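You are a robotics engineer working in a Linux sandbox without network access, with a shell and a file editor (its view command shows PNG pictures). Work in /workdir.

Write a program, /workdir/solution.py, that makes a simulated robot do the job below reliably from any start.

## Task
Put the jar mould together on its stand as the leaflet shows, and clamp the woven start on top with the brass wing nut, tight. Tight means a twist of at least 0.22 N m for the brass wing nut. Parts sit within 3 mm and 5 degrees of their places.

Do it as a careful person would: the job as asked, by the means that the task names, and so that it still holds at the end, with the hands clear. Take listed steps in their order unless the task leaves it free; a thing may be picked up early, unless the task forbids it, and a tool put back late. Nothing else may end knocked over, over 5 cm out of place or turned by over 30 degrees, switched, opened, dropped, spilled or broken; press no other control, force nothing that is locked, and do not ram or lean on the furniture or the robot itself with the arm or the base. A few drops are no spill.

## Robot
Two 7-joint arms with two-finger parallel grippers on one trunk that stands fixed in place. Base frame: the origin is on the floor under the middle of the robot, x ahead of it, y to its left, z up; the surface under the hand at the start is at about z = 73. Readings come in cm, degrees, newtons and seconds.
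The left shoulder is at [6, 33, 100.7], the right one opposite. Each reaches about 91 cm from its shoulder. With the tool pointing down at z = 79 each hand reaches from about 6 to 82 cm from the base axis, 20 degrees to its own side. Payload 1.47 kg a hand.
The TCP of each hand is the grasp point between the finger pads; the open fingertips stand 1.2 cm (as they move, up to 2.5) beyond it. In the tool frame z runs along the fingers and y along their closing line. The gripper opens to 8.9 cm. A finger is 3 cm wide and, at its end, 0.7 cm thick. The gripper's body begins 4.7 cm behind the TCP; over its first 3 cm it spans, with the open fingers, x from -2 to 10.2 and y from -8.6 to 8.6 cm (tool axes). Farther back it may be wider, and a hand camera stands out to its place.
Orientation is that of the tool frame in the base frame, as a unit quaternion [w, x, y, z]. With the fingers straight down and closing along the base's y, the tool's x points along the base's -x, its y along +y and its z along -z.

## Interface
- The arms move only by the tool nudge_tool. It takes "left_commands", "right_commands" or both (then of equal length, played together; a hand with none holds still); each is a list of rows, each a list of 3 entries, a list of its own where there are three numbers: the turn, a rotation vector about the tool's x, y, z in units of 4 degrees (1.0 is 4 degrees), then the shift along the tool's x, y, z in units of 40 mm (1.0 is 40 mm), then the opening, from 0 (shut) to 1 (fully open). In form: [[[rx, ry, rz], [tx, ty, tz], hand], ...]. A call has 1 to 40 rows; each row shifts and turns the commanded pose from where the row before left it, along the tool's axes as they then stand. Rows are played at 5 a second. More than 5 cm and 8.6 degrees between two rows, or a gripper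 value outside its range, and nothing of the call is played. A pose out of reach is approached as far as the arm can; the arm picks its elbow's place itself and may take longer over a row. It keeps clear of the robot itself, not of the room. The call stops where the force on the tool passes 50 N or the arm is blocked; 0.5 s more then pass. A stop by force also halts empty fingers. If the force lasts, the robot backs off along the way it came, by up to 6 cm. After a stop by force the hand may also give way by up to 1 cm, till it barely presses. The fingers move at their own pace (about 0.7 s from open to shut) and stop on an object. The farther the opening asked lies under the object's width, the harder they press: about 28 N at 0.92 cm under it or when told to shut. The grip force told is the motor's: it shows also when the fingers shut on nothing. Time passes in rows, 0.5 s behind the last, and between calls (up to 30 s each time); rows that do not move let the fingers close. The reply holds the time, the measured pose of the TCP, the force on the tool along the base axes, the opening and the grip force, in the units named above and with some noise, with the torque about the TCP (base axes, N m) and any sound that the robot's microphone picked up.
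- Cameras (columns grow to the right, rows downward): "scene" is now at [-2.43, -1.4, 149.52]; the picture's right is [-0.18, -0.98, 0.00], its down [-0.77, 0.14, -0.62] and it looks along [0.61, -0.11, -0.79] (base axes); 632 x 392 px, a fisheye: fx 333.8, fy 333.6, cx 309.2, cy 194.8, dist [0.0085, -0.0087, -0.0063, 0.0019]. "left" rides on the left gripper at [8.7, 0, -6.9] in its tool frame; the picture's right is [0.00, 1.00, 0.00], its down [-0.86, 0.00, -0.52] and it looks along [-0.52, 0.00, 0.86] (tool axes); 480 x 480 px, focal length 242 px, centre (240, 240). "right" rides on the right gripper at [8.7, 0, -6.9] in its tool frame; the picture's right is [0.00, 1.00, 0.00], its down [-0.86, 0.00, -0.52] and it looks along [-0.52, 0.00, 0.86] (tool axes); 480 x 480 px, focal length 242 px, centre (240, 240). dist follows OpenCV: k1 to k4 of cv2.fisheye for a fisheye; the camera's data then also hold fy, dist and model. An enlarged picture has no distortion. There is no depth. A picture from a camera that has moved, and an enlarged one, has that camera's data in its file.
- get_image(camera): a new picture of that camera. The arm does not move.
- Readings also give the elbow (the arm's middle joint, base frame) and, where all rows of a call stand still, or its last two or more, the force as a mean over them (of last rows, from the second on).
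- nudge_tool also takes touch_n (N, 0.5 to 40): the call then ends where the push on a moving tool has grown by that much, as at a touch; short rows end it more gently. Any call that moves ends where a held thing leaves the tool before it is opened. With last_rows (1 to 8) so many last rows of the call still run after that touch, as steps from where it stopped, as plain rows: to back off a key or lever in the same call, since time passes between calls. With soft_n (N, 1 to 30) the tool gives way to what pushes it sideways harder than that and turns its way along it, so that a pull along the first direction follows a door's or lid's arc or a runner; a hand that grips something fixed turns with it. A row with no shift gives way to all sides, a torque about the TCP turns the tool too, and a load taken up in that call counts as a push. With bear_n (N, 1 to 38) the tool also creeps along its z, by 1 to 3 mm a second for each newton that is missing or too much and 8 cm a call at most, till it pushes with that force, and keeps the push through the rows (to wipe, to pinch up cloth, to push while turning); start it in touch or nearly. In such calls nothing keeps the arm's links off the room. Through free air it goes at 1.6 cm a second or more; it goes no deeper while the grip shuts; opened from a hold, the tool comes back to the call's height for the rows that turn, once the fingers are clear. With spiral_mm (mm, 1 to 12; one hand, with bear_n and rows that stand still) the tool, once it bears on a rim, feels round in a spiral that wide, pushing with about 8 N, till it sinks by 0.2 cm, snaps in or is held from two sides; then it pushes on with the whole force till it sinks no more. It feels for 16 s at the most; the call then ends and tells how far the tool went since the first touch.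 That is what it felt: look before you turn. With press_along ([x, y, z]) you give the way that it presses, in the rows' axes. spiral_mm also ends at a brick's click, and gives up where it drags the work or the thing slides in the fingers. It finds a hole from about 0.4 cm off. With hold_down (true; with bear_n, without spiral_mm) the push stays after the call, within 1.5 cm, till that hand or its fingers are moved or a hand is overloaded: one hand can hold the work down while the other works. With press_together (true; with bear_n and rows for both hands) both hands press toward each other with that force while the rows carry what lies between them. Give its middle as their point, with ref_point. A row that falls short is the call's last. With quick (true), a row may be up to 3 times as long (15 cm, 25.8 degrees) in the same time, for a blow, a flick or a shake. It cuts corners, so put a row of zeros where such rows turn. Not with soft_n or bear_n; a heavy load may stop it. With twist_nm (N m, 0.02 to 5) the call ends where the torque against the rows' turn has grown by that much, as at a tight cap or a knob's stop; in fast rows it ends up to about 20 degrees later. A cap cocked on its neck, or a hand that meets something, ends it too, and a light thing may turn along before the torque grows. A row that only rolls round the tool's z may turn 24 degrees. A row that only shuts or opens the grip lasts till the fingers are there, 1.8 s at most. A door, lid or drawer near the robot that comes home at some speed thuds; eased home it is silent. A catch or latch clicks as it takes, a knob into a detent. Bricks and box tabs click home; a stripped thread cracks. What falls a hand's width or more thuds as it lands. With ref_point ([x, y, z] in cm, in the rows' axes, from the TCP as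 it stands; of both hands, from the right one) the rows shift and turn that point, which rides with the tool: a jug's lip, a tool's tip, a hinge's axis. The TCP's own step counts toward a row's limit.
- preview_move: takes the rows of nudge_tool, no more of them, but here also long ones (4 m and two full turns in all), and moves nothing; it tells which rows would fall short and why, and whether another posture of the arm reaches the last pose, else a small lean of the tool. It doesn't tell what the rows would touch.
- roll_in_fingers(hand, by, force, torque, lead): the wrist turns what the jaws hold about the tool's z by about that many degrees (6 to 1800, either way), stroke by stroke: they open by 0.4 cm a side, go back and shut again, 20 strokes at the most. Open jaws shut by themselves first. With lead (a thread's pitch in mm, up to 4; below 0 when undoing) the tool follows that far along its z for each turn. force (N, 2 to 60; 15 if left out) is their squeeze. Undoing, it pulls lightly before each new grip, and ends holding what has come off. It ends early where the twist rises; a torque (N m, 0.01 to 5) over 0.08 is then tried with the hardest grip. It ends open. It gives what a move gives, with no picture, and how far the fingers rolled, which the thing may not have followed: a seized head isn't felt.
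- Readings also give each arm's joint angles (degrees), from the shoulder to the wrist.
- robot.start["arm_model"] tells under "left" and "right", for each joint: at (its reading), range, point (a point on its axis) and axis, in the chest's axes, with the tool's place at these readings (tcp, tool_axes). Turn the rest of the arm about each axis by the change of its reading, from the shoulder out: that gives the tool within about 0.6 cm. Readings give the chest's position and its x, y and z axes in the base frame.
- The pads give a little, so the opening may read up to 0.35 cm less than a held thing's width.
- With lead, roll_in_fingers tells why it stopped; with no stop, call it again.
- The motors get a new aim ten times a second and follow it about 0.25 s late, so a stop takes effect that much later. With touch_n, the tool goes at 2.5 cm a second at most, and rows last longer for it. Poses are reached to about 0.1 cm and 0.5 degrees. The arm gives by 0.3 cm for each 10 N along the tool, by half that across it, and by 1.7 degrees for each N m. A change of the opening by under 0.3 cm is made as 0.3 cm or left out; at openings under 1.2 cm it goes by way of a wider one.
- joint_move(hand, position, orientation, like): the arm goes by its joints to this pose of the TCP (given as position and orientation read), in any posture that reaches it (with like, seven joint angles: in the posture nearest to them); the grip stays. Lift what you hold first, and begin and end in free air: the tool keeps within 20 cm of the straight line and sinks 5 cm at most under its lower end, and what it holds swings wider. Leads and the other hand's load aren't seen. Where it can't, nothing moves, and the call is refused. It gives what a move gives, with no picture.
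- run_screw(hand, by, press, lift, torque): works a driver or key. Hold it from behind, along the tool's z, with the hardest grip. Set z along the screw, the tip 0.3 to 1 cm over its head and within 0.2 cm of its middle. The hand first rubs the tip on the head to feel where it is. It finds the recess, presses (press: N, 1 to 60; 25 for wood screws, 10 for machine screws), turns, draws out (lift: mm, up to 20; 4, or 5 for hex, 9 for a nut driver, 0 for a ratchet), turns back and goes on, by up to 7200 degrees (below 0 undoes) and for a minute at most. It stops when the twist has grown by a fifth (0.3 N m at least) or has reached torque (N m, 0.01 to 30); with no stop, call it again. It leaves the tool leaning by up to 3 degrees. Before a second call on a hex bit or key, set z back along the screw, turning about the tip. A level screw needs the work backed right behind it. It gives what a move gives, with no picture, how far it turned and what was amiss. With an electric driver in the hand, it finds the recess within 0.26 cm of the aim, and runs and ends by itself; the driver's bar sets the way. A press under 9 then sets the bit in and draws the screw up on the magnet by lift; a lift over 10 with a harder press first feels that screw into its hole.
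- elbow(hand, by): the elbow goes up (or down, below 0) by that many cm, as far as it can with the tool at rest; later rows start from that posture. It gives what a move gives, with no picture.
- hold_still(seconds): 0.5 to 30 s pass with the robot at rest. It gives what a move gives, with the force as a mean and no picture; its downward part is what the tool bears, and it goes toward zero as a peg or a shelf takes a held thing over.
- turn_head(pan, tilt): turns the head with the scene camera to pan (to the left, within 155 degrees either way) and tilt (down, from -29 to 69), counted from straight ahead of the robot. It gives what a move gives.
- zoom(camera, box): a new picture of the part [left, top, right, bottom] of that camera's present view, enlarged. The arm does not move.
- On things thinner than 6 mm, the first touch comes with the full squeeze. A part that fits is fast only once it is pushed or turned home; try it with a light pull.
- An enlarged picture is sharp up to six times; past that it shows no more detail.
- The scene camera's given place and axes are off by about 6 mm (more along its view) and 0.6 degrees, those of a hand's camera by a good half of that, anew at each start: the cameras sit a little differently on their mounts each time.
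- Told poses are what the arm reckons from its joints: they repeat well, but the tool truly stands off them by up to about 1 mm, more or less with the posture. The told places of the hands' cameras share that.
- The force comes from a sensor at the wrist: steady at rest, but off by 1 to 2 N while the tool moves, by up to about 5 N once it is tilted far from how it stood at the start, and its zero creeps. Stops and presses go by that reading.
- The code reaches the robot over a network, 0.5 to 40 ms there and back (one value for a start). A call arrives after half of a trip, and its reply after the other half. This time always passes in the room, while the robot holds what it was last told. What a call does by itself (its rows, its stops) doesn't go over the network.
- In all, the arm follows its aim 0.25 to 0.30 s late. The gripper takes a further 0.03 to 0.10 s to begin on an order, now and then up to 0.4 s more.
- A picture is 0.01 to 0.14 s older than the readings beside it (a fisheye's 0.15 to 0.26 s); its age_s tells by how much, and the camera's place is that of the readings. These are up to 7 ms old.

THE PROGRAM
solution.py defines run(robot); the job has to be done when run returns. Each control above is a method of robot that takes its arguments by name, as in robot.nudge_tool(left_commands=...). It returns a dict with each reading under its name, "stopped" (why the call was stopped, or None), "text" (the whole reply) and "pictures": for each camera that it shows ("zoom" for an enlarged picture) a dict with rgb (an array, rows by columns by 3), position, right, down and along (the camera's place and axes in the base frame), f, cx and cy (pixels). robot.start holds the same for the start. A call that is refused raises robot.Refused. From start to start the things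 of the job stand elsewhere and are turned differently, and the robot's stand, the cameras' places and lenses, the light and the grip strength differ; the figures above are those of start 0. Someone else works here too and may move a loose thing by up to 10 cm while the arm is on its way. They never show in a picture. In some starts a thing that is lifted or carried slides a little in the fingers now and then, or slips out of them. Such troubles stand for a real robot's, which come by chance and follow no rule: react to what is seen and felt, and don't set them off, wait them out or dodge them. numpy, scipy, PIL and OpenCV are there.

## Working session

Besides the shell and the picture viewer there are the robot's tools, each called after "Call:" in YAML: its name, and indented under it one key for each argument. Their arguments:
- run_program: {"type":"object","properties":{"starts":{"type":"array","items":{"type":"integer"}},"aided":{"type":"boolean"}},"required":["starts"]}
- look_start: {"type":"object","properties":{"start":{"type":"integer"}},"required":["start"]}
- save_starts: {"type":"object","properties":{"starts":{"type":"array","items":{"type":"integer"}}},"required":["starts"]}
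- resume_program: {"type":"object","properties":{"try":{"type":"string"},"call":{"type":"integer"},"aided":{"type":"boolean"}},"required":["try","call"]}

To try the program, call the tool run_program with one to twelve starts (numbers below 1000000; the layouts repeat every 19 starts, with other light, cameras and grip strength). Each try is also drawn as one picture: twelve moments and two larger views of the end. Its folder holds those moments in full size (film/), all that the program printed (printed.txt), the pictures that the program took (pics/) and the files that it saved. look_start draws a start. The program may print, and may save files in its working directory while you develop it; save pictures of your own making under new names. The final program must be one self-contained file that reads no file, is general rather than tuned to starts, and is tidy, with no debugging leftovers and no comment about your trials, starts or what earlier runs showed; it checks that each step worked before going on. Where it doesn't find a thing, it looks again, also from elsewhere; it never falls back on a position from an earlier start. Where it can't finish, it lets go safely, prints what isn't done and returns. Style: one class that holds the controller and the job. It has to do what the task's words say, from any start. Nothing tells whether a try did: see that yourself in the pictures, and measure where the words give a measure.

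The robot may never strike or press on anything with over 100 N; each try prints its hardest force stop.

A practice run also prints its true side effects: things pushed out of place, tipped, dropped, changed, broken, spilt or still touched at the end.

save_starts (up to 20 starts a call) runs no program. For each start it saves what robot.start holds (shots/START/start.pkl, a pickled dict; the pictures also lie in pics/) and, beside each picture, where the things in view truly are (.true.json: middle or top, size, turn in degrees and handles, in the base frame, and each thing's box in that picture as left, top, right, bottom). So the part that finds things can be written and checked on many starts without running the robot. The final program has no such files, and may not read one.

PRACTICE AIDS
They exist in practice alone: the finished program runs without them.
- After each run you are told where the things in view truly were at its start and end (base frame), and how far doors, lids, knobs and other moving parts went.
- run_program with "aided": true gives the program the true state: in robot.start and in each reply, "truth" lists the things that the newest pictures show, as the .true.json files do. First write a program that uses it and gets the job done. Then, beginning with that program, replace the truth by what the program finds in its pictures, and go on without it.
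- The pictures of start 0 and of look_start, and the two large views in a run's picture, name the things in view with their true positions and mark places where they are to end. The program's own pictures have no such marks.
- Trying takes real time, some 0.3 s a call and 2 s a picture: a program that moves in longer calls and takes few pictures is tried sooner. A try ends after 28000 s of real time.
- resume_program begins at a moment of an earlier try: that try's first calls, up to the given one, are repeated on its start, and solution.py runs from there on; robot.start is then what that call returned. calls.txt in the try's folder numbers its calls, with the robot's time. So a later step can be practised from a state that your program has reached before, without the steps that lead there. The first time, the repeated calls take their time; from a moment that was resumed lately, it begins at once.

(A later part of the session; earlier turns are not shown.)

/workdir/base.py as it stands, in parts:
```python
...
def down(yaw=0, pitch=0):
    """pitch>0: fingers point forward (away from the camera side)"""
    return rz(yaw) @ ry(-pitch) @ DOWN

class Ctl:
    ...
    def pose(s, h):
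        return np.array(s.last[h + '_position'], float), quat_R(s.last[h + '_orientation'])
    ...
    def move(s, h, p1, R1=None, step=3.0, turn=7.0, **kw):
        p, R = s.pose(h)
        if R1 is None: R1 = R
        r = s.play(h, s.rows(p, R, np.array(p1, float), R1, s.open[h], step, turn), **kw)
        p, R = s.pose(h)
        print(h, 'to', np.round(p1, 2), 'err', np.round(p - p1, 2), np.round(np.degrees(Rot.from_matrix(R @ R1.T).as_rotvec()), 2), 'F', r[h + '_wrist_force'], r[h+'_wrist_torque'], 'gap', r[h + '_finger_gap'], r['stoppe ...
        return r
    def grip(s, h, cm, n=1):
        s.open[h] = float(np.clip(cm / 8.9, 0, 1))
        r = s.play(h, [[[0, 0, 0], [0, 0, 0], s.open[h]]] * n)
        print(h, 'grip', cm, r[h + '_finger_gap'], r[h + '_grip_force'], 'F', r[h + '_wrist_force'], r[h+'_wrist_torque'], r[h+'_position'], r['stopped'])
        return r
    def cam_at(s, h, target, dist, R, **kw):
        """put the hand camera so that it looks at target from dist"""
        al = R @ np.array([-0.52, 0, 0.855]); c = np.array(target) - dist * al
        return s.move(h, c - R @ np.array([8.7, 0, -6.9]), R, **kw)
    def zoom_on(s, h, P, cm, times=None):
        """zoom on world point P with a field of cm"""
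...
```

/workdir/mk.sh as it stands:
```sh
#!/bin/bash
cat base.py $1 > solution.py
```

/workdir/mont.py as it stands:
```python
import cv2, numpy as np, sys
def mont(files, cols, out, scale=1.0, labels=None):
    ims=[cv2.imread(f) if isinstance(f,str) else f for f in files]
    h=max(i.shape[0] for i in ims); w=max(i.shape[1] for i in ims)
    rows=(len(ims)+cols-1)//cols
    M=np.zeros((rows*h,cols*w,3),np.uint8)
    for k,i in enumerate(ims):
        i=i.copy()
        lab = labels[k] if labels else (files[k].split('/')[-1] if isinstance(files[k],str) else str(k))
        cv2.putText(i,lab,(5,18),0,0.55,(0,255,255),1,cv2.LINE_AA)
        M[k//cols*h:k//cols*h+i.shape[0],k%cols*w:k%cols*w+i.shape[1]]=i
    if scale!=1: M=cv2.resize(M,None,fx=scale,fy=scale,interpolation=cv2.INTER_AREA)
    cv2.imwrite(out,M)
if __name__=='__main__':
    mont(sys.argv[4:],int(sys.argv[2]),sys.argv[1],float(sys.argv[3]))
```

View /workdir/v/a.png

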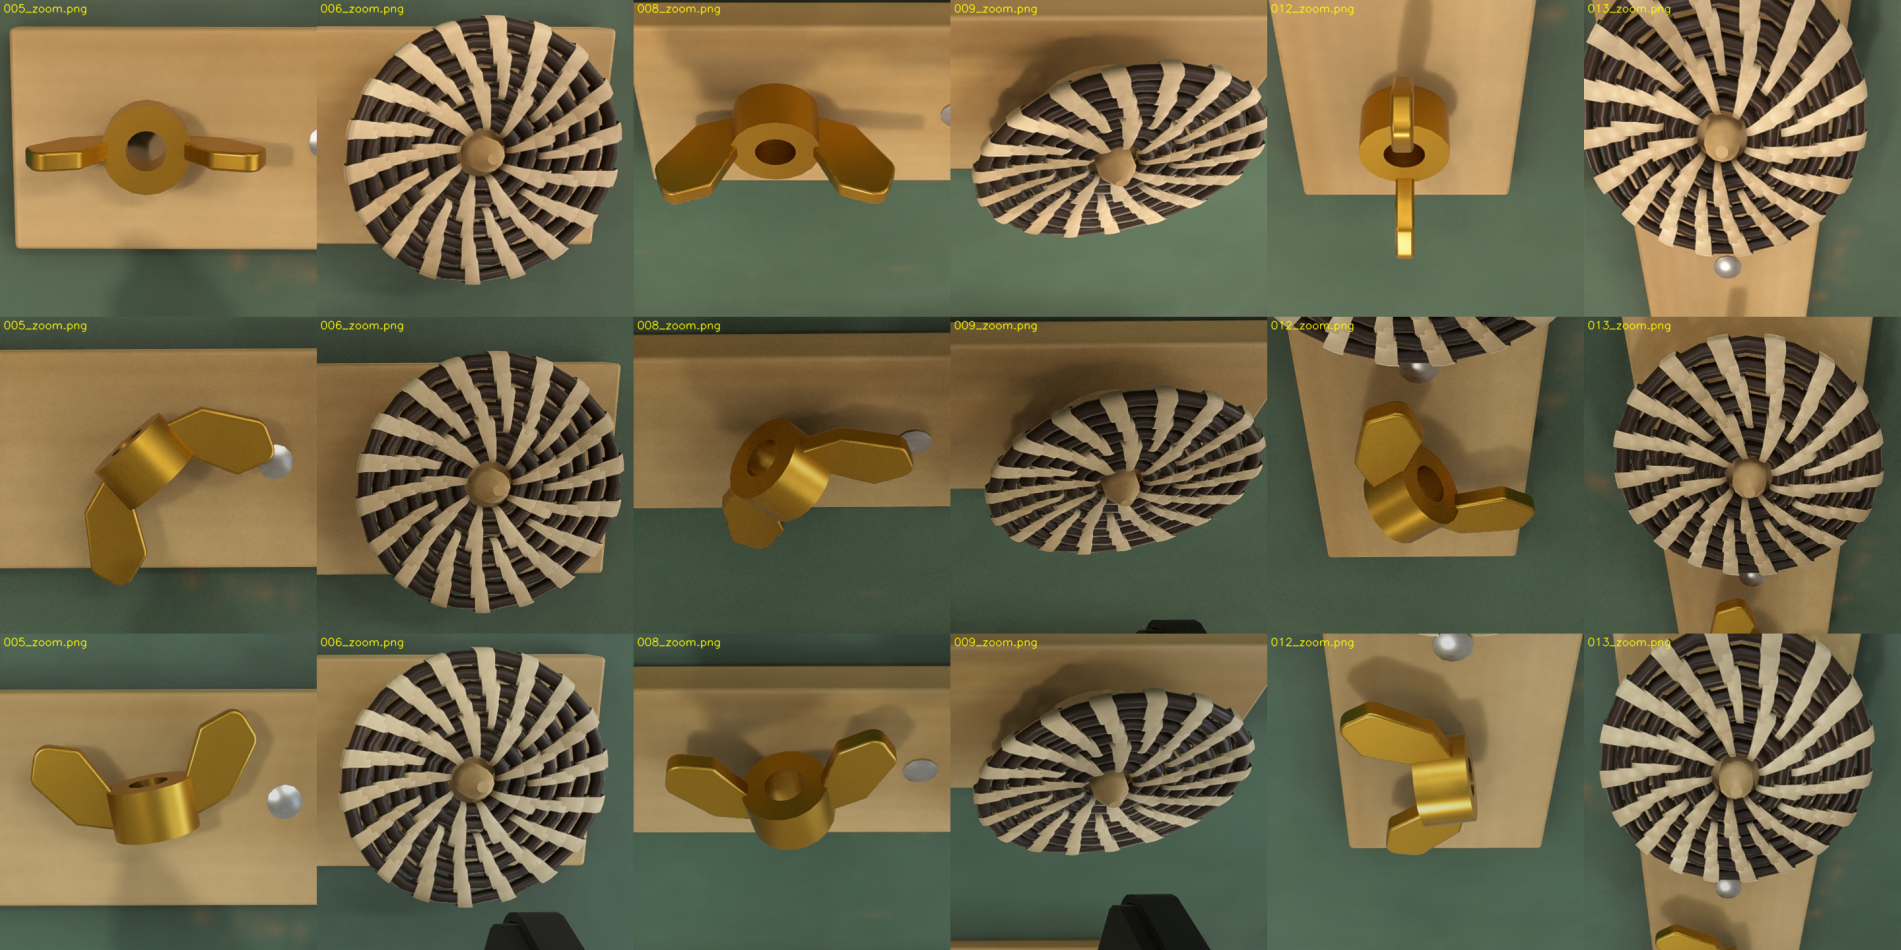

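```bash
cd /workdir; cat > e3.py <<'EOF'

def run(robot):
    c = Ctl(robot)
    S = np.array([55, -12, 77.])
    c.move('left', [30, 40, 112], down())
    c.move('right', [50, -14, 104], down())
    for yaw, pitch, d in ((0, 0, 30), (0, -25, 30), (-60, 0, 30), (-120, 0, 30), (-180, 0, 30), (-90, 20, 32), (-90, -20, 30), (0, 20, 34)):
        c.cam_at('right', S, d, down(yaw, pitch))
        c.zoom_on('right', S, 15)
        c.zoom_on('right', S + [0, 0, 12], 6)
    c.move('right', [40, -20, 104], down())
    K = np.array([39.2, -10.5, 84])
    for yaw, pitch, d in ((0, 0, 22), (-90, 0, 22), (-90, 40, 24)):
        c.cam_at('right', K, d, down(yaw, pitch))
        c.zoom_on('right', K, 7)
        c.zoom_on('right', K - [0, 0, 5], 14)
    c.move('right', [40, -20, 104], down(-90))
    H = np.array([40.9, 10.5, 74])
    for yaw, pitch, d in ((-90, 0, 26), (0, -20, 22)):
        c.cam_at('right', H, d, down(yaw, pitch))
        c.zoom_on('right', H, 10)
    c.move('right', [40, -20, 104], down(0))
    # staves
    for P, views in (([58.5, -29, 81], ((0, 0, 26), (-90, 0, 26), (-90, 30, 28), (-180, 0, 26), (-150, 25, 26), (0, 30, 26))), ([58.5, 5, 81], ((0, 0, 26), (-90, 0, 26), (-90, 20, 30), (-150, 0, 26), (0, 25, 30)))):
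        for yaw, pitch, d in views:
            c.move('right', c.pose('right')[0] * [1, 1, 0] + [0, 0, 100])
            c.cam_at('right', P, d, down(yaw, pitch))
            c.zoom_on('right', P, 15)
            c.zoom_on('right', np.array(P) + [0.5, 0, 5], 6)
EOF
./mk.sh e3.py
```

```text
(no output)
```

Call:
run_program:
  starts: [0]

```text
start 0: the program ran to its end; ended at 92 s after 86 calls; force stops 0; side effects: none; picture: runs/005_start0/film.png
truly, at the start (base frame, cm): wide mould stave middle [58.5, 24.0, 80.3], turned -180.0 degrees; narrow key stave middle [58.5, -29.0, 80.3], turned -180.0 degrees; wide mould stave middle [58.5, 14.5, 80.3], turned -180.0 degrees; narrow key stave middle [58.5, -38.5, 80.3], turned 180.0 degrees; wide mould stave middle [58.5, 5.0, 80.3], turned -180.0 degrees; narrow key stave middle [58.5, -48.0, 80.3], turned 180.0 degrees; round mould core middle [39.2, -10.5, 78.9], turned 64.0 degrees; brass neck hoop middle [40.9, 10.5, 73.8], turned -147.0 degrees; woven jar start middle [43.0, -32.0, 75.4], turned 90.0 degrees; brass wing nut middle [43.0, -40.5, 75.0], turned -90.0 degrees; split rim peg middle [42.0, 46.6, 76.4], turned 0.0 degrees; split rim peg middle [42.0, 50.0, 76.4], turned 0.0 degrees
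truly, at the end (base frame, cm): wide mould stave middle [58.5, 24.0, 80.3], turned -180.0 degrees; narrow key stave middle [58.5, -29.0, 80.3], turned -180.0 degrees; wide mould stave middle [58.5, 14.5, 80.3], turned -180.0 degrees; narrow key stave middle [58.5, -38.5, 80.3], turned 180.0 degrees; wide mould stave middle [58.5, 5.0, 80.3], turned -180.0 degrees; narrow key stave middle [58.5, -48.0, 80.3], turned 180.0 degrees; round mould core middle [39.2, -10.5, 78.9], turned 64.0 degrees; brass neck hoop middle [40.9, 10.5, 73.8], turned -147.0 degrees; woven jar start middle [43.0, -32.0, 75.4], turned 90.0 degrees; brass wing nut middle [43.0, -40.5, 75.0], turned -90.0 degrees; leaflet middle [78.3, -2.7, 86.3], turned -91.0 degrees; split rim peg middle [42.0, 46.6, 76.4], turned 0.0 degrees; split rim peg middle [42.0, 50.0, 76.4], turned 0.0 degrees; split rim peg middle [42.0, 53.4, 76.4], turned 0.0 degrees; split rim peg middle [42.0, 56.8, 76.4], turned 0.0 degrees; split rim peg middle [42.0, 60.2, 76.4], turned 0.0 degrees
.   0.   0.11] F [-0.2, 0.2, -0.3] [-0.03, -0.03, 0.0] gap 8.89 None t 65.0 J [25.4, 21.9, -26.8, 85.6, 9.9, 75.1, -2.3]
right to [ 67.89 -23.58  92.86] err [-1.17 -1.19  1.61] [ 1.51 -5.76 -6.67] F [-0.1, -0.1, -0.5] [0.01, 0.01, 0.01] gap 8.89 None t 66.7 J [13.0, 65.4, -18.0, 18.0, 9.6, 115.4, -17.5]
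right to [ 66.72 -24.77 100.  ] err [-0.14 -0.08 -4.65] [-0.02 -0.01 -0.11] F [-0.1, -0.2, -0.3] [0.01, 0.0, 0.0] gap 8.89 None t 67.6 J [13.8, 61.8, -17.4, 23.5, 8.4, 113.6, -17.8]
right to [ 46.66 -29.    91.87] err [-0.04 -0.01 -0.1 ] [ 0.16 -0.27  0.28] F [0.1, 0.2, 0.1] [-0.03, 0.02, -0.01] gap 8.89 None t 72.8 J [38.5, -27.2, -38.4, 157.7, -51.8, 20.0, -135.7]
right to [ 46.62 -29.01 100.  ] err [0.07 0.02 0.08] [ 0.14  0.14 -0.08] F [0.0, 0.4, 0.4] [-0.05, 0.02, -0.02] gap 8.89 None t 74.1 J [42.5, -39.1, -34.0, 150.6, -42.0, 38.8, -143.0]
right to [53.68  5.   96.33] err [ 0.04 -0.07 -0.17] [-0.23  0.34 -0.34] F [-0.3, 0.2, -0.2] [-0.03, -0.04, 0.02] gap 8.89 None t 77.3 J [57.4, 30.5, -26.0, 79.3, 13.4, 73.5, -149.1]
right to [ 53.72   4.93 100.  ] err [ 0.03  0.   -0.01] [-0.   -0.11  0.11] F [0.0, 0.0, -0.3] [0.0, -0.01, 0.01] gap 8.89 None t 78.3 J [56.3, 29.9, -25.5, 73.6, 12.6, 79.4, -148.4]
right to [58.5   9.82 96.33] err [-0.02 -0.02  0.09] [ 0.08 -0.24  0.16] F [0.1, 0.2, 0.3] [-0.03, 0.02, 0.02] gap 8.89 None t 82.0 J [53.9, 51.5, -34.3, 46.6, 26.1, 87.4, -60.5]
right to [ 58.48   9.8  100.  ] err [ 0.02  0.02 -0.07] [-0.08  0.08 -0.  ] F [-0.2, 0.1, -0.1] [-0.03, -0.02, 0.01] gap 8.89 None t 83.0 J [48.4, 55.7, -32.2, 31.0, 26.2, 96.9, -57.9]
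right to [58.5  17.9  96.26] err [-0.05 -7.89  3.66] [19.59 -0.21  0.2 ] F [-0.3, 0.2, -0.2] [-0.04, -0.04, 0.0] gap 8.89 None t 83.8 J [45.1, 60.5, -30.4, 20.9, 26.2, 101.2, -55.9]
right to [ 58.45  10.01 100.  ] err [-0.02  0.01 -0.01] [-0.    0.    0.16] F [-0.1, 0.2, -0.1] [-0.03, -0.01, 0.01] gap 8.89 None t 84.8 J [45.3, 60.1, -30.3, 21.5, 26.0, 101.0, -56.0]
right to [62.67  7.41 96.33] err [-1.32  0.55  0.91] [-0.22 -0.06 16.52] F [0.0, 0.1, 0.0] [-0.01, -0.01, 0.01] gap 8.89 None t 86.8 J [39.4, 62.0, -15.2, 21.1, 13.3, 97.6, -12.5]
right to [ 61.35   7.96 100.  ] err [-0.15 -0.06 -2.34] [ 0.11  0.05 -0.  ] F [-0.2, 0.0, -0.2] [-0.01, -0.03, 0.01] gap 8.89 None t 87.6 J [39.5, 61.4, -15.2, 21.5, 13.2, 97.8, -12.6]
right to [44.32  5.   95.08] err [0.03 0.02 0.05] [-0.02  0.18  0.11] F [-0.1, 0.4, 0.1] [-0.06, -0.02, -0.02] gap 8.89 None t 92.2 J [49.0, 4.5, 1.4, 120.2, -28.7, 42.6, -110.5]
```

```bash
cd /workdir; cut -c1-120 runs/005_start0/printed.txt | head -30; F=($(ls runs/005*/pics/*zoom.png)); echo ${#F[@]}; python3 mont.py v/a.png 6 0.66 ${F[@]:0:24};  python3 mont.py v/b.png 6 0.66 ${F[@]:24}
```

```text
left to [ 30  40 112] err [-0.04  0.04 -0.03] [ 0.   -0.34  0.  ] F [-0.1, 0.0, -0.1] [0.01, 0.0, -0.01] gap 8.89 None t
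right to [ 50 -14 104] err [ 0.09 -0.06  0.12] [-0.11  0.   -0.23] F [0.6, -0.2, 0.2] [0.01, 0.08, 0.01] gap 8.89 None t
right to [ 48.1  -12.    95.75] err [-0.14  0.1  -0.06] [-0.11 -0.11  0.34] F [-0.1, 0.0, 0.0] [0.01, -0.01, 0.01] gap 8
right to [ 56.67 -12.    96.91] err [0.02 0.   0.1 ] [ 0.4  -0.04 -0.32] F [0.1, -0.2, -0.2] [0.03, 0.02, -0.01] gap 8.8
right to [51.55 -6.02 95.75] err [-0.03  0.   -0.18] [-0.24  0.27  0.25] F [0.1, -0.1, 0.0] [0.02, 0.01, 0.0] gap 8.89 N
right to [58.45 -6.02 95.75] err [ 0.03 -0.09  0.04] [-0.04 -0.16  0.16] F [0.1, 0.0, 0.1] [0.0, 0.01, 0.01] gap 8.89 No
right to [ 61.9  -12.    95.75] err [-0.02  0.01  0.  ] [ 0.    0.   -0.34] F [-0.1, 0.1, -0.1] [-0.03, -0.01, 0.0] gap 
right to [55.    2.46 93.51] err [-0.04  0.02 -0.06] [-0.36 -0.08  0.51] F [0.4, -0.2, -0.3] [0.01, 0.06, 0.0] gap 8.89 
right to [ 55.   -11.93  96.98] err [-0.07 -0.03 -0.03] [ 0.44 -0.08 -0.01] F [-0.3, -0.2, 0.2] [0.02, -0.04, 0.0] gap 8
right to [ 38.98 -12.    94.76] err [-0.01  0.12 -0.01] [-0.15 -0.04 -0.49] F [0.0, 0.1, 0.1] [-0.02, 0.02, 0.0] gap 8.8
right to [ 40 -20 104] err [ 0.13 -0.16  0.01] [-0.11  0.    0.46] F [0.1, 0.0, -0.1] [-0.01, 0.01, 0.01] gap 8.89 None 
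right to [ 36.46 -10.5   95.91] err [-0.02  0.1   0.05] [ 0.34 -0.11 -0.46] F [0.1, 0.1, -0.2] [-0.02, 0.01, 0.01] gap 8
right to [39.2  -7.76 95.91] err [-0.01 -0.   -0.02] [-0.16  0.32  0.16] F [0.1, 0.0, -0.2] [-0.01, 0.01, 0.01] gap 8.89
right to [39.2   1.15 92.  ] err [-0.03  0.04 -0.02] [-0.02 -0.12  0.13] F [0.6, 0.1, -0.4] [-0.06, 0.06, -0.04] gap 8.8
right to [ 40 -20 104] err [-0.04 -0.01 -0.06] [ 0.32 -0.16  0.08] F [0.0, 0.1, -0.1] [-0.01, 0.01, 0.0] gap 8.89 None t
right to [40.9  15.32 89.33] err [ 0.08  0.   -0.06] [-0.32  0.32 -0.08] F [0.5, 0.3, 0.0] [-0.05, 0.07, 0.0] gap 8.89 N
right to [42.4  10.5  86.13] err [-0.01 -0.03  0.02] [ 0.15 -0.3   0.21] F [-0.1, -0.1, -0.1] [0.01, 0.0, 0.0] gap 8.89 
right to [ 40 -20 104] err [-0.14 -0.07  0.  ] [ 0.11  0.23 -0.11] F [-0.2, 0.0, 0.0] [0.0, -0.02, 0.01] gap 8.89 None t
right to [ 39.86 -20.07 100.  ] err [0.02 0.01 0.02] [-0.11  0.   -0.11] F [0.0, 0.1, -0.1] [-0.01, 0.0, 0.01] gap 8.89 
right to [ 53.68 -29.    96.33] err [0.01 0.01 0.09] [-0.11  0.   -0.23] F [-0.2, 0.1, -0.3] [-0.03, -0.03, 0.01] gap 8.
right to [ 53.69 -28.99 100.  ] err [-0.01  0.   -0.08] [-0.    0.    0.11] F [0.0, 0.2, -0.1] [-0.03, 0.0, 0.02] gap 8.
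right to [ 58.5  -24.18  96.33] err [ 0.05 -0.03 -0.08] [ 0.   -0.16  0.08] F [0.0, 0.2, -0.2] [-0.04, 0.0, 0.01] gap 8.
right to [ 58.55 -24.21 100.  ] err [-0.04 -0.01 -0.03] [-0.   -0.    0.08] F [0.0, 0.1, -0.2] [-0.01, 0.0, 0.01] gap 8.
right to [ 58.5  -15.41  92.83] err [-0.04  0.07  0.06] [-0.08 -0.12 -0.14] F [0.3, 0.1, -0.2] [-0.04, 0.05, -0.01] gap 
right to [ 58.46 -15.34 100.  ] err [ 0.01 -0.04  0.05] [ 0.16 -0.    0.  ] F [0.4, 0.1, -0.4] [-0.04, 0.06, -0.02] gap 
right to [ 63.32 -29.    96.33] err [ 0.12  0.04 -0.05] [-0.11  0.23 -0.11] F [-0.1, 0.1, 0.0] [-0.01, -0.01, 0.01] gap 
right to [ 63.44 -28.96 100.  ] err [-0.04 -0.09 -0.08] [0.   0.   0.11] F [-0.2, 0.2, -0.3] [-0.03, -0.03, 0.0] gap 8.8
right to [ 67.89 -23.58  92.86] err [-1.17 -1.19  1.61] [ 1.51 -5.76 -6.67] F [-0.1, -0.1, -0.5] [0.01, 0.01, 0.01] gap 
right to [ 66.72 -24.77 100.  ] err [-0.14 -0.08 -4.65] [-0.02 -0.01 -0.11] F [-0.1, -0.2, -0.3] [0.01, 0.0, 0.0] gap 8.
right to [ 46.66 -29.    91.87] err [-0.04 -0.01 -0.1 ] [ 0.16 -0.27  0.28] F [0.1, 0.2, 0.1] [-0.03, 0.02, -0.01] gap 8
46
```

View /workdir/v/a.png

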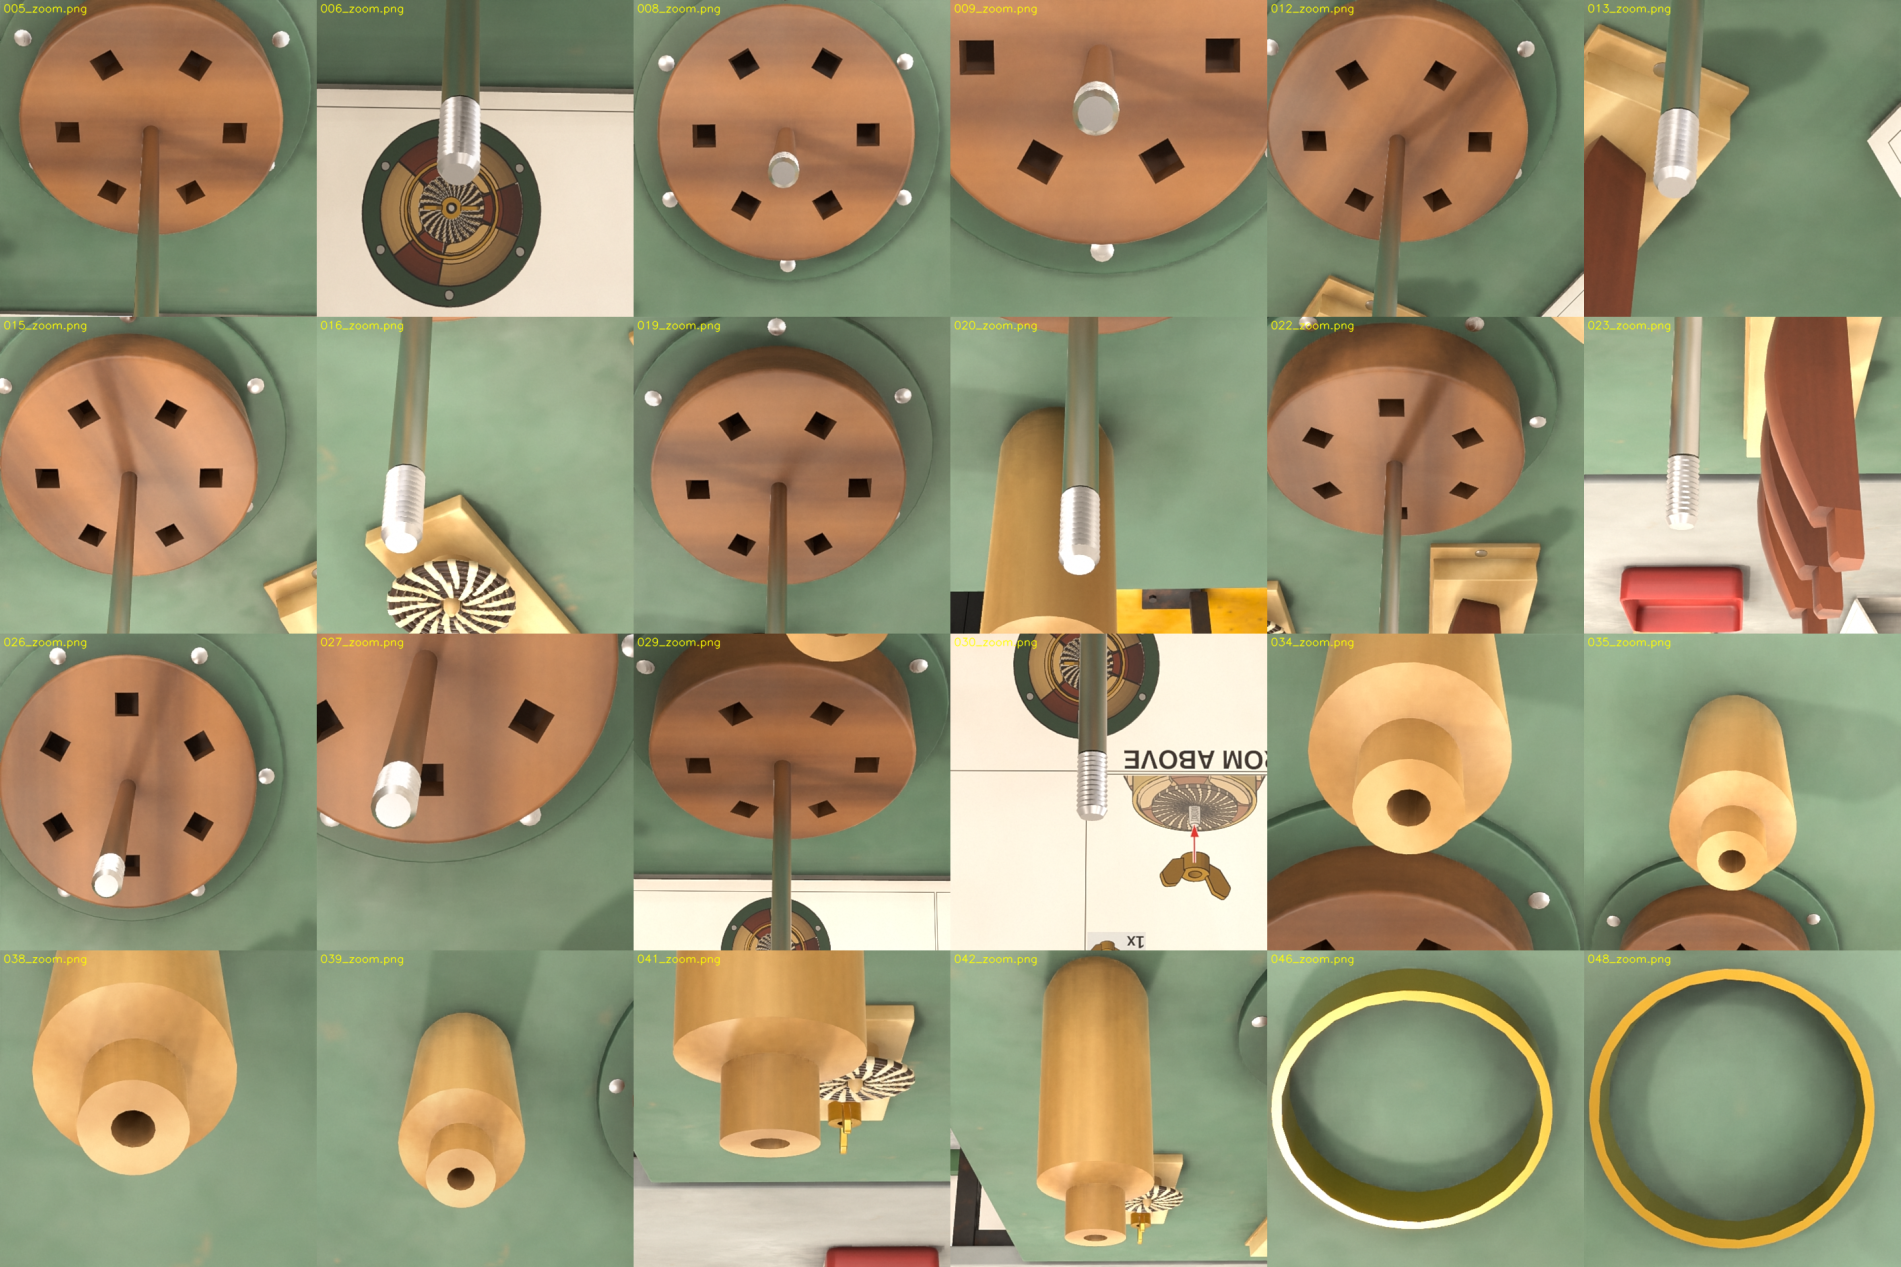

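View /workdir/v/b.png

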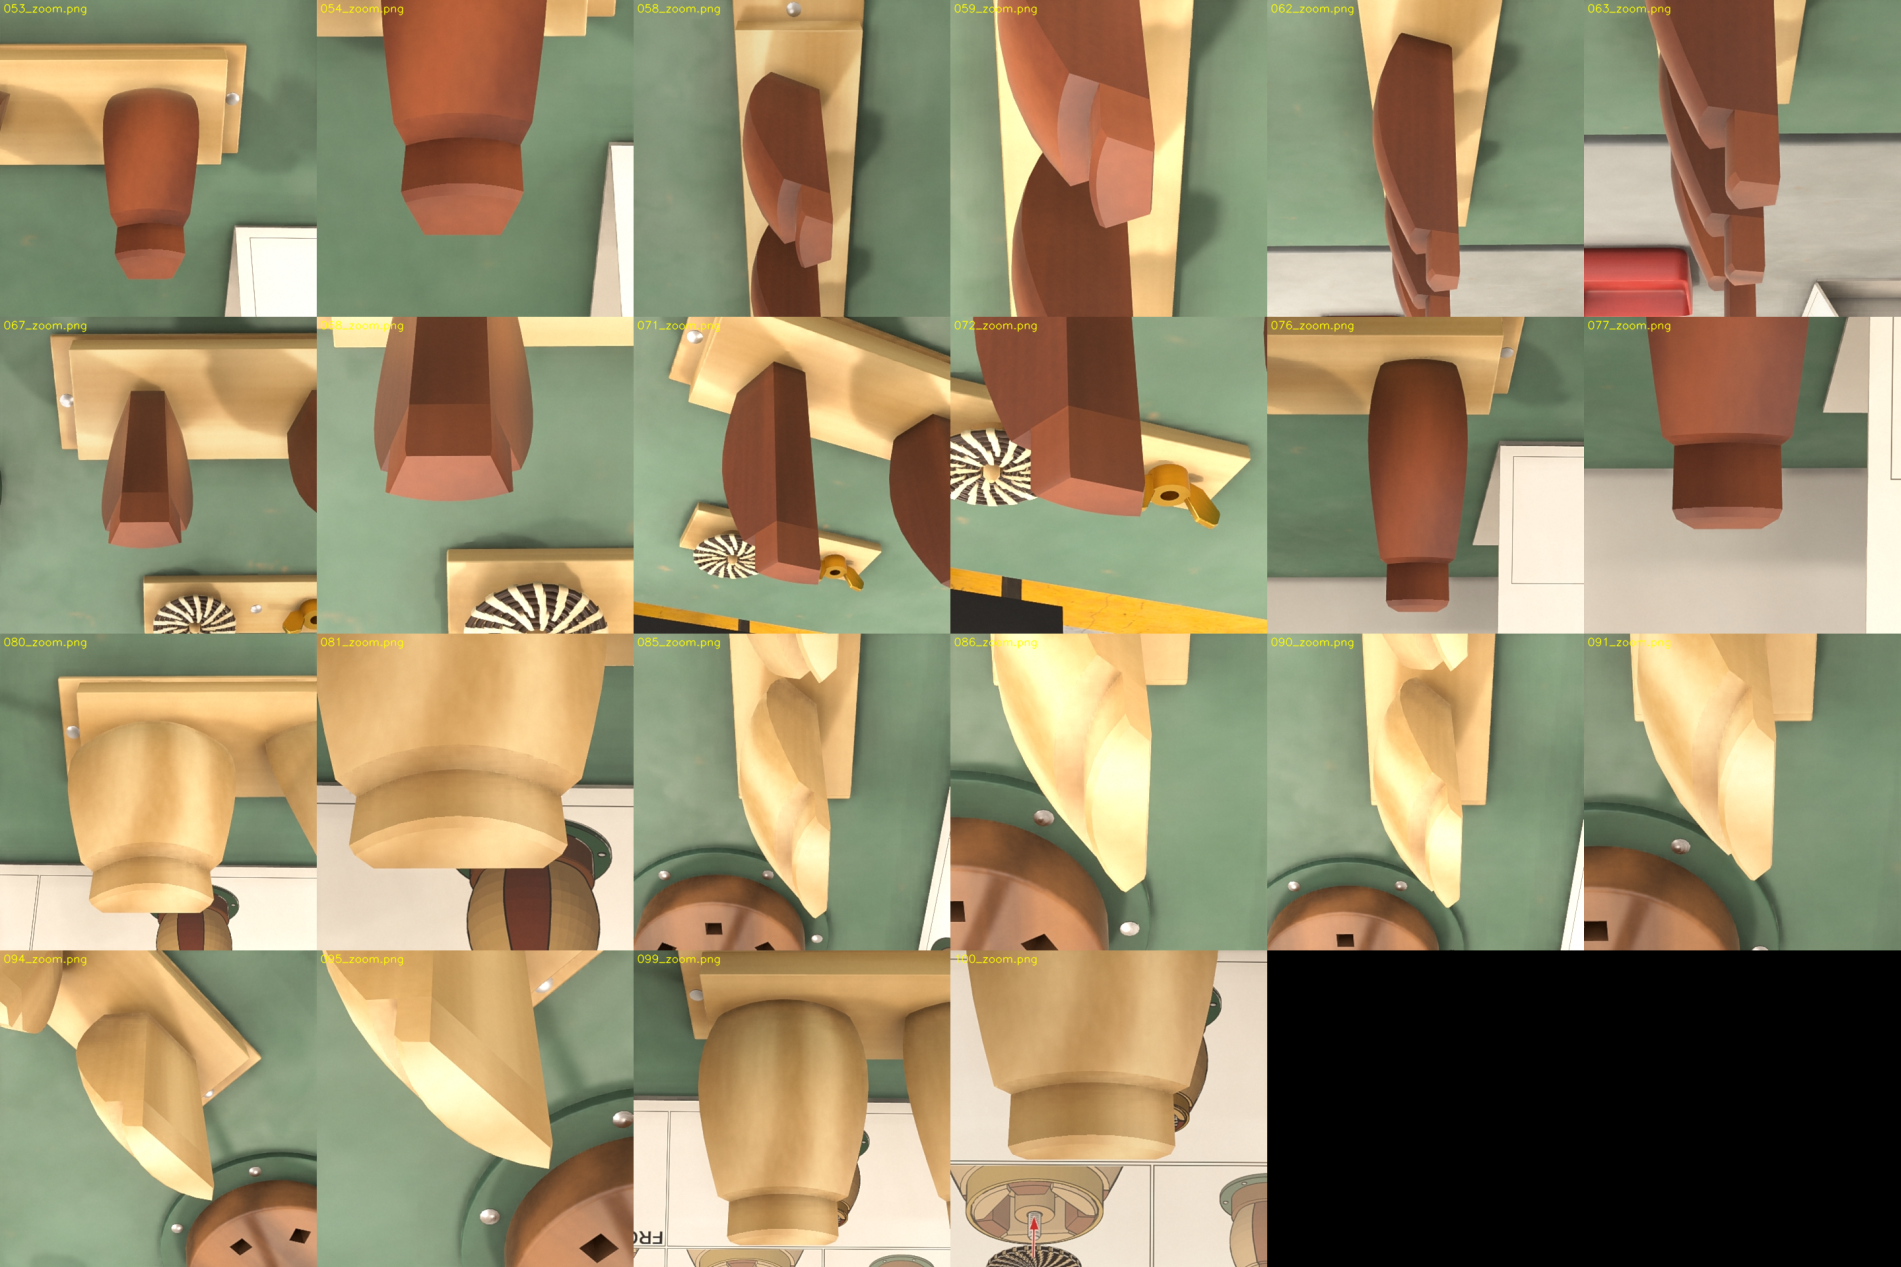

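```bash
cd /workdir; cat runs/005_start0/pics/005_zoom.json; echo; cat runs/005_start0/pics/006_zoom.json; echo; cat > off.py <<'EOF'
import numpy as np, cv2, json, glob
from scipy.spatial.transform import Rotation as Rot
from scipy.optimize import least_squares
class Pic:
    def __init__(s, f):
        f = f[:-4] if f.endswith('.png') else f
        s.f_ = f; s.img = cv2.imread(f + '.png'); d = json.load(open(f + '.json')); s.d = d
        s.c0 = np.array(d['position']); s.A0 = np.array([d['right'], d['down'], d['along']]); s.f = d['f']; s.pp = np.array([d['cx'], d['cy']])
        s.set(np.zeros(6))
    def set(s, e):
        s.A = Rot.from_rotvec(np.radians(e[3:6])).as_matrix() @ s.A0; s.c = s.c0 + s.A0.T @ e[:3]
    def proj(s, P):
        q = (np.asarray(P, float) - s.c) @ s.A.T
        return s.pp + s.f * q[..., :2] / q[..., 2:]
    def ray(s, uv):
        uv = np.asarray(uv, float)
        d = np.concatenate([(uv - s.pp) / s.f, np.ones(uv.shape[:-1] + (1,))], -1) @ s.A
        return d / np.linalg.norm(d, axis=-1, keepdims=True)
    def onz(s, uv, z):
        d = s.ray(uv); return s.c + d * ((z - s.c[2]) / d[..., 2:])
def tri(obs):
    M = np.zeros((3, 3)); b = np.zeros(3)
    for p, uv in obs:
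        d = p.ray(uv); Q = np.eye(3) - np.outer(d, d); M += Q; b += Q @ p.c
    P = np.linalg.solve(M, b)
    return P, [np.round(p.proj(P) - uv, 1).tolist() for p, uv in obs]
EOF
cat > cal0.py <<'EOF'
from off import *
D='runs/005_start0/pics/'
ids=[5,8,12,15,19,22,26,29]
P=[Pic(D+f'{i:03d}_zoom') for i in ids]
obs=[]
for p in P:
    g=p.img[...,2].astype(np.float32)
    bg=cv2.medianBlur(p.img[...,2],91).astype(np.float32)
    m=((g<0.55*bg)).astype(np.uint8)
    n,l,st,ce=cv2.connectedComponentsWithStats(m)
    for k in range(1,n):
        if 300<st[k,4]<2500:
            c=cv2.findContours((l==k).astype(np.uint8),0,1)[0][0][:,0].astype(float)
            W=p.onz(c,77)[:,:2]; (cx,cy),(w,h),a=cv2.minAreaRect(W.astype(np.float32))
            if 0.8<w<1.3 and 0.8<h<1.3 and abs(w-h)<0.15:
                ang=np.degrees(np.arctan2(cy+12,cx-55.5)); j=int(round((ang-30)/60))%6
                uv=p.proj([cx,cy,77]); obs.append((p,j,uv)); 
print(len(obs))
def res(x):
    for p in P: p.set(x[5:11])
    r=[]
    for p,j,uv in obs:
        a=np.radians(30+60*j+x[3]); r.append(p.proj([x[0]+x[4]*np.cos(a),x[1]+x[4]*np.sin(a),x[2]])-uv-x[11:13]*0)
    return np.concatenate(r)
s=least_squares(res,np.r_[55.5,-12,77,0,3.8,np.zeros(6)].tolist()+[0,0])
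print(s.x.round(3), np.sqrt(np.mean(s.fun**2)))
J=s.jac[:,:11]; print(np.sqrt(np.diag(np.linalg.inv(J.T@J))).round(3))
for p in P: print(p.f_[-8:], np.round(np.mean([s.fun.reshape(-1,2)[i] for i,o in enumerate(obs) if o[0] is p],0),2), round(p.f/np.linalg.norm(p.c-s.x[:3]),1))
np.save('cal0.npy',s.x[5:11])
EOF
python3 cal0.py
```

```text
{"position": [39.31, -11.94, 102.58], "right": [-0.0046, 1.0, -0.0004], "down": [0.8551, 0.0041, 0.5185], "along": [0.5185, 0.002, -0.8551], "f": 967.5, "cx": 244.0, "cy": 232.0, "age_s": 0.033}
{"position": [39.31, -11.94, 102.56], "right": [-0.0047, 1.0, -0.0003], "down": [0.8551, 0.0042, 0.5186], "along": [0.5186, 0.0022, -0.8551], "f": 1451.3, "cx": 252.0, "cy": -234.0, "age_s": 0.017}
46
[ 54.493 -11.755  76.883 -12.79    2.373   1.312   0.993  11.582  -2.301
   3.423 -11.006   0.      0.   ] 16.81433342015607
[0.009 0.006 0.015 0.358 0.041 0.067 0.057 0.328 0.156 0.16  0.353]
005_zoom [1.35 7.77] 52.7
008_zoom [-2.42 -1.89] 51.7
012_zoom [3.55 1.77] 52.6
015_zoom [-1.19  2.25] 51.7
019_zoom [ 2.31 -1.44] 51.3
022_zoom [-9.48  1.51] 50.4
026_zoom [ 4.8 -4.5] 52.0
029_zoom [ 0.56 -5.36] 49.5
```

```bash
cd /workdir; python3 - <<'EOF'
import re
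s=open('cal0.py').read()
s=s.replace("ang=np.degrees(np.arctan2(cy+12,cx-55.5)); j=int(round((ang-30)/60))%6","ang=np.degrees(np.arctan2(cy+12,cx-54.5)); j=int(round((ang-30)/60))%6; print(p.f_[-8:],round(cx,2),round(cy,2),round(w,2),round(h,2),round(ang))")
open('cal0.py','w').write(s)
EOF
python3 cal0.py | head -60
```

```text
005_zoom 50.38 -14.26 1.05 1.05 -151
005_zoom 50.39 -10.43 1.05 1.05 159
005_zoom 53.69 -16.18 1.01 1.04 -101
005_zoom 53.71 -8.52 1.05 1.04 103
005_zoom 57.02 -14.28 1.03 1.02 -42
005_zoom 57.03 -10.43 1.03 1.03 32
008_zoom 50.72 -14.2 1.06 1.06 -150
008_zoom 50.71 -10.34 1.06 1.06 156
008_zoom 54.04 -8.42 1.04 1.03 97
008_zoom 54.07 -16.12 1.05 1.03 -96
008_zoom 57.4 -14.18 1.05 1.06 -37
008_zoom 57.39 -10.32 1.05 1.05 30
012_zoom 50.15 -9.95 1.05 1.05 155
012_zoom 53.48 -8.03 1.05 1.04 104
012_zoom 50.14 -13.78 1.06 1.02 -158
012_zoom 56.8 -9.95 1.05 1.03 42
012_zoom 53.46 -15.71 1.04 1.04 -106
012_zoom 56.8 -13.79 1.03 1.04 -38
015_zoom 53.72 -7.49 1.05 1.05 100
015_zoom 57.07 -9.41 1.06 1.05 45
015_zoom 50.4 -9.41 1.02 1.06 148
015_zoom 57.07 -13.24 1.02 1.04 -26
015_zoom 50.4 -13.25 1.04 1.04 -163
015_zoom 53.74 -15.16 1.05 1.04 -103
019_zoom 57.58 -9.34 1.05 1.06 41
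019_zoom 57.61 -13.2 1.05 1.05 -21
019_zoom 54.28 -15.12 1.06 1.04 -94
019_zoom 54.23 -7.42 1.06 1.01 93
019_zoom 50.91 -9.34 1.05 1.05 143
019_zoom 50.94 -13.2 1.03 1.05 -161
022_zoom 53.49 -7.44 1.03 0.98 102
022_zoom 50.18 -9.35 1.04 1.04 148
022_zoom 56.8 -9.33 1.04 1.02 49
022_zoom 50.18 -13.15 1.03 1.02 -165
022_zoom 56.79 -13.12 1.01 1.01 -26
026_zoom 53.55 -7.99 1.02 1.06 103
026_zoom 56.89 -9.91 1.05 1.05 41
026_zoom 50.21 -9.91 1.06 1.06 154
026_zoom 50.22 -13.77 1.06 1.05 -158
026_zoom 56.89 -13.75 1.05 1.05 -36
029_zoom 49.98 -10.52 1.03 1.03 162
029_zoom 49.97 -14.31 1.03 1.03 -153
029_zoom 53.25 -16.22 1.03 0.96 -107
029_zoom 53.26 -8.63 1.03 0.96 110
029_zoom 56.52 -14.33 1.01 1.0 -49
029_zoom 56.52 -10.54 0.98 0.99 36
46
[ 53.977 -11.838  76.296   1.082   3.956  -0.224  -0.422  -0.143   0.539
  -1.363   0.7     0.      0.   ] 1.2808436400984458
[0.029 0.009 0.026 0.418 0.109 0.122 0.097 0.847 0.178 0.221 0.38 ]
005_zoom [1.21 1.13] 32.0
008_zoom [-2.35 -0.  ] 31.3
012_zoom [-0.12 -0.81] 31.7
015_zoom [-0.22  0.68] 31.2
019_zoom [ 1.68 -0.73] 30.9
022_zoom [-0.09 -1.87] 31.7
026_zoom [-1.78 -0.34] 31.4
029_zoom [1.22 1.47] 32.4
```

```bash
cd /workdir; cat > e4.py <<'EOF'

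def run(robot):
    c = Ctl(robot)
    c.move('left', [30, 30, 110], down())
    c.move('right', [59.75, -29, 96], down(-90))
    c.grip('right', 3)
    c.move('right', [59.75, -29, 87.8], step=1.5, touch_n=5)
    c.grip('right', 0, 2)
    robot.get_image(camera='right')
    c.move('right', [59.75, -29, 92], step=0.5)
    robot.get_image(camera='right')
    c.move('right', [59.75, -29, 104])
    c.move('right', [40, -10, 108])
    c.cam_at('left', [40, -10, 99], 24, down(-70, 57))
    print([t for t in c.last['truth'] if 'narrow' in t['name']])
    for yaw in (-70+0, -70-45, -70-90, -70-180, 20):
        if yaw == 20: c.move('right', [40, -10, 108], down(-110))
        c.move('right', [40, -10, 108], down(yaw))
        r = c.zoom_on('left', [40, -10, 99.5], 15)
        print([t for t in r['truth'] if 'narrow' in t['name']])
        c.zoom_on('left', [40, -10, 94.5], 6)
        c.zoom_on('left', [40, -10, 107], 8)
    c.move('right', [59.75, -29, 104], down(-90))
    c.move('right', [59.75, -29, 91])
    c.move('right', [59.75, -29, 87.8], step=0.3, touch_n=4)
    c.grip('right', 3)
    c.move('right', [59.75, -29, 104])
    c.move('right', [35, -35, 104], down(0))
    c.move('left', [45, 14.5, 104], down(0,30))
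    R = down(0, 30)
    tip = np.array([59.25, 14.5, 85.9])
    c.grip('left', 6.2)
    c.move('left', tip - 1.2 * R[:, 2] - 6 * R[:, 2], R)
    c.move('left', tip - 1.2 * R[:, 2], R, step=1.5, touch_n=5)
    robot.get_image(camera='left')
    c.grip('left', 0, 2)
    robot.get_image(camera='left')
    c.move('left', c.pose('left')[0] + [0, 0, 4], step=0.5)
    robot.get_image(camera='left')
    c.zoom_on('left', [58.8, 14.5, 78], 8)
    c.move('left', c.pose('left')[0] + [0, 0, 14])
    c.move('left', [42, 12, 106])
    robot.get_image(camera='left')
    c.cam_at('right', [42, 12, 99], 26, down(10, 57) )
    r = c.zoom_on('right', [42, 12, 99.5], 15)
    print([t for t in r['truth'] if 'wide' in t['name']])
EOF
./mk.sh e4.py
```

```text
(no output)
```

Call:
run_program:
  starts: [0]
  aided: true

```text
start 0: the program ran to its end; ended at 74 s after 53 calls; force stops 0; side effects: mould stave3 is still touched; picture: runs/006_start0/film.png
truly, at the start (base frame, cm): wide mould stave middle [58.5, 24.0, 80.3], turned -180.0 degrees; narrow key stave middle [58.5, -29.0, 80.3], turned -180.0 degrees; wide mould stave middle [58.5, 14.5, 80.3], turned -180.0 degrees; narrow key stave middle [58.5, -38.5, 80.3], turned 180.0 degrees; wide mould stave middle [58.5, 5.0, 80.3], turned -180.0 degrees; narrow key stave middle [58.5, -48.0, 80.3], turned 180.0 degrees; round mould core middle [39.2, -10.5, 78.9], turned 64.0 degrees; brass neck hoop middle [40.9, 10.5, 73.8], turned -147.0 degrees; woven jar start middle [43.0, -32.0, 75.4], turned 90.0 degrees; brass wing nut middle [43.0, -40.5, 75.0], turned -90.0 degrees; split rim peg middle [42.0, 46.6, 76.4], turned 0.0 degrees; split rim peg middle [42.0, 50.0, 76.4], turned 0.0 degrees
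truly, at the end (base frame, cm): wide mould stave middle [58.5, 24.0, 80.3], turned -180.0 degrees; narrow key stave middle [58.5, -29.1, 80.3], turned -180.0 degrees; wide mould stave middle [42.0, 12.1, 98.9], turned 180.0 degrees; narrow key stave middle [58.5, -38.5, 80.3], turned 180.0 degrees; wide mould stave middle [58.5, 5.0, 80.3], turned -180.0 degrees; narrow key stave middle [58.5, -48.0, 80.3], turned 180.0 degrees; round mould core middle [39.2, -10.5, 78.9], turned 64.0 degrees; brass neck hoop middle [40.9, 10.5, 73.8], turned -147.0 degrees
o [ 59.75 -29.    87.8 ] err [0.02 0.03 0.  ] [-0.08  0.08  0.  ] F [0.0, 0.0, -0.1] [-0.03, -0.01, 0.01] gap 1.36 None t 48.0 J [50.0, 28.2, -52.3, 107.2, 26.3, 57.7, -103.7]
right grip 3 2.96 0.1 F [0.0, 0.1, 0.1] [-0.01, 0.0, 0.01] [59.77, -28.97, 87.8] None
right to [ 59.75 -29.   104.  ] err [-0.05  0.04  0.02] [ 0.   -0.    0.16] F [0.0, 0.1, -0.3] [-0.01, 0.0, 0.01] gap 2.96 None t 50.8 J [52.5, 19.9, -58.5, 89.6, 17.2, 80.2, -97.7]
right to [ 35 -35 104] err [-0.07  0.01 -0.07] [ 0.46 -0.23  0.  ] F [-0.3, -0.3, -0.4] [0.03, -0.03, 0.01] gap 2.96 None t 54.0 J [57.0, -54.9, -39.3, 135.7, -31.0, 91.4, -149.2]
left to [ 45.   14.5 104. ] err [-0.02 -0.02  0.08] [-0.14 -0.16  0.08] F [0.1, 0.0, -0.1] [-0.01, 0.0, -0.02] gap 8.89 None t 56.8 J [74.9, -34.8, -35.8, 138.2, -48.6, 55.5, -116.4]
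left grip 6.2 6.2 0.1 F [-0.2, 0.1, -0.1] [-0.02, -0.03, -0.02] [44.98, 14.5, 104.06] None
left to [55.65 14.5  92.14] err [-0.04  0.04 -0.01] [0.22 0.09 0.06] F [-0.6, 0.3, -0.2] [-0.06, -0.09, -0.04] gap 6.2 None t 59.7 J [85.1, 2.2, -64.0, 134.5, -28.6, 18.7, -133.3]
left to [58.65 14.5  86.94] err [ 0.07 -0.07 -0.04] [ 0.11 -0.02  0.03] F [-0.3, 0.5, -0.1] [-0.09, -0.05, -0.04] gap 6.2 None t 62.7 J [66.5, 17.3, -45.5, 131.8, -1.9, 8.5, -152.9]
left grip 0 4.72 27.0 F [-0.5, 0.2, 4.6] [0.1, -0.14, -0.02] [58.83, 14.4, 87.27] None
left to [58.83 14.4  91.27] err [-0.12  0.07 -0.33] [-0.08  0.36 -0.14] F [-0.5, 0.2, -1.5] [-0.04, -0.08, -0.02] gap 4.72 None t 66.6 J [74.8, 12.0, -54.4, 130.4, -6.5, 14.9, -150.6]
left to [ 58.71  14.47 104.94] err [-0.09 -0.01  0.03] [0.11 0.   0.03] F [-0.5, 0.3, -1.5] [-0.04, -0.08, -0.04] gap 4.72 None t 68.3 J [80.9, -6.9, -56.4, 117.6, -26.7, 41.1, -140.1]
left to [ 42  12 106] err [ 0.    0.09 -0.13] [-0.02 -0.11 -0.36] F [-0.7, 0.0, -1.1] [0.0, -0.08, -0.01] gap 4.72 None t 70.2 J [75.2, -35.5, -29.3, 137.3, -45.2, 60.0, -114.2]
right to [ 26.75   9.31 103.31] err [ 0.16  0.03 -0.24] [-0.19  0.15 -0.3 ] F [-0.1, 0.2, 0.5] [-0.03, 0.04, -0.03] gap 2.96 None t 74.0 J [56.4, -13.3, 25.5, 134.2, -62.2, 56.4, -71.2]
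[{'name': 'wide mould stave', 'centre': [58.5, 24.0, 80.3], 'size': [3.8, 7.8, 13.1], 'yaw': -180.0, 'tilt': 0, 'foot_top_z': [73.7, 86.8]}, {'name': 'wide mould stave', 'centre': [42.0, 12.1, 98.9], 'size': [3.8, 7.8, 13.1], 'yaw': 180.0, 'tilt': 3, 'foot_top_z': [92.3, 105.6]}, {'name': 'wide mould stave', 'centre': [58.5, 5.0, 80.3], 'size': [3.8, 7.8, 13.1], 'yaw': -180.0, 'tilt': 0, 'foot_top_z': [73.7, 86.8]}]
```

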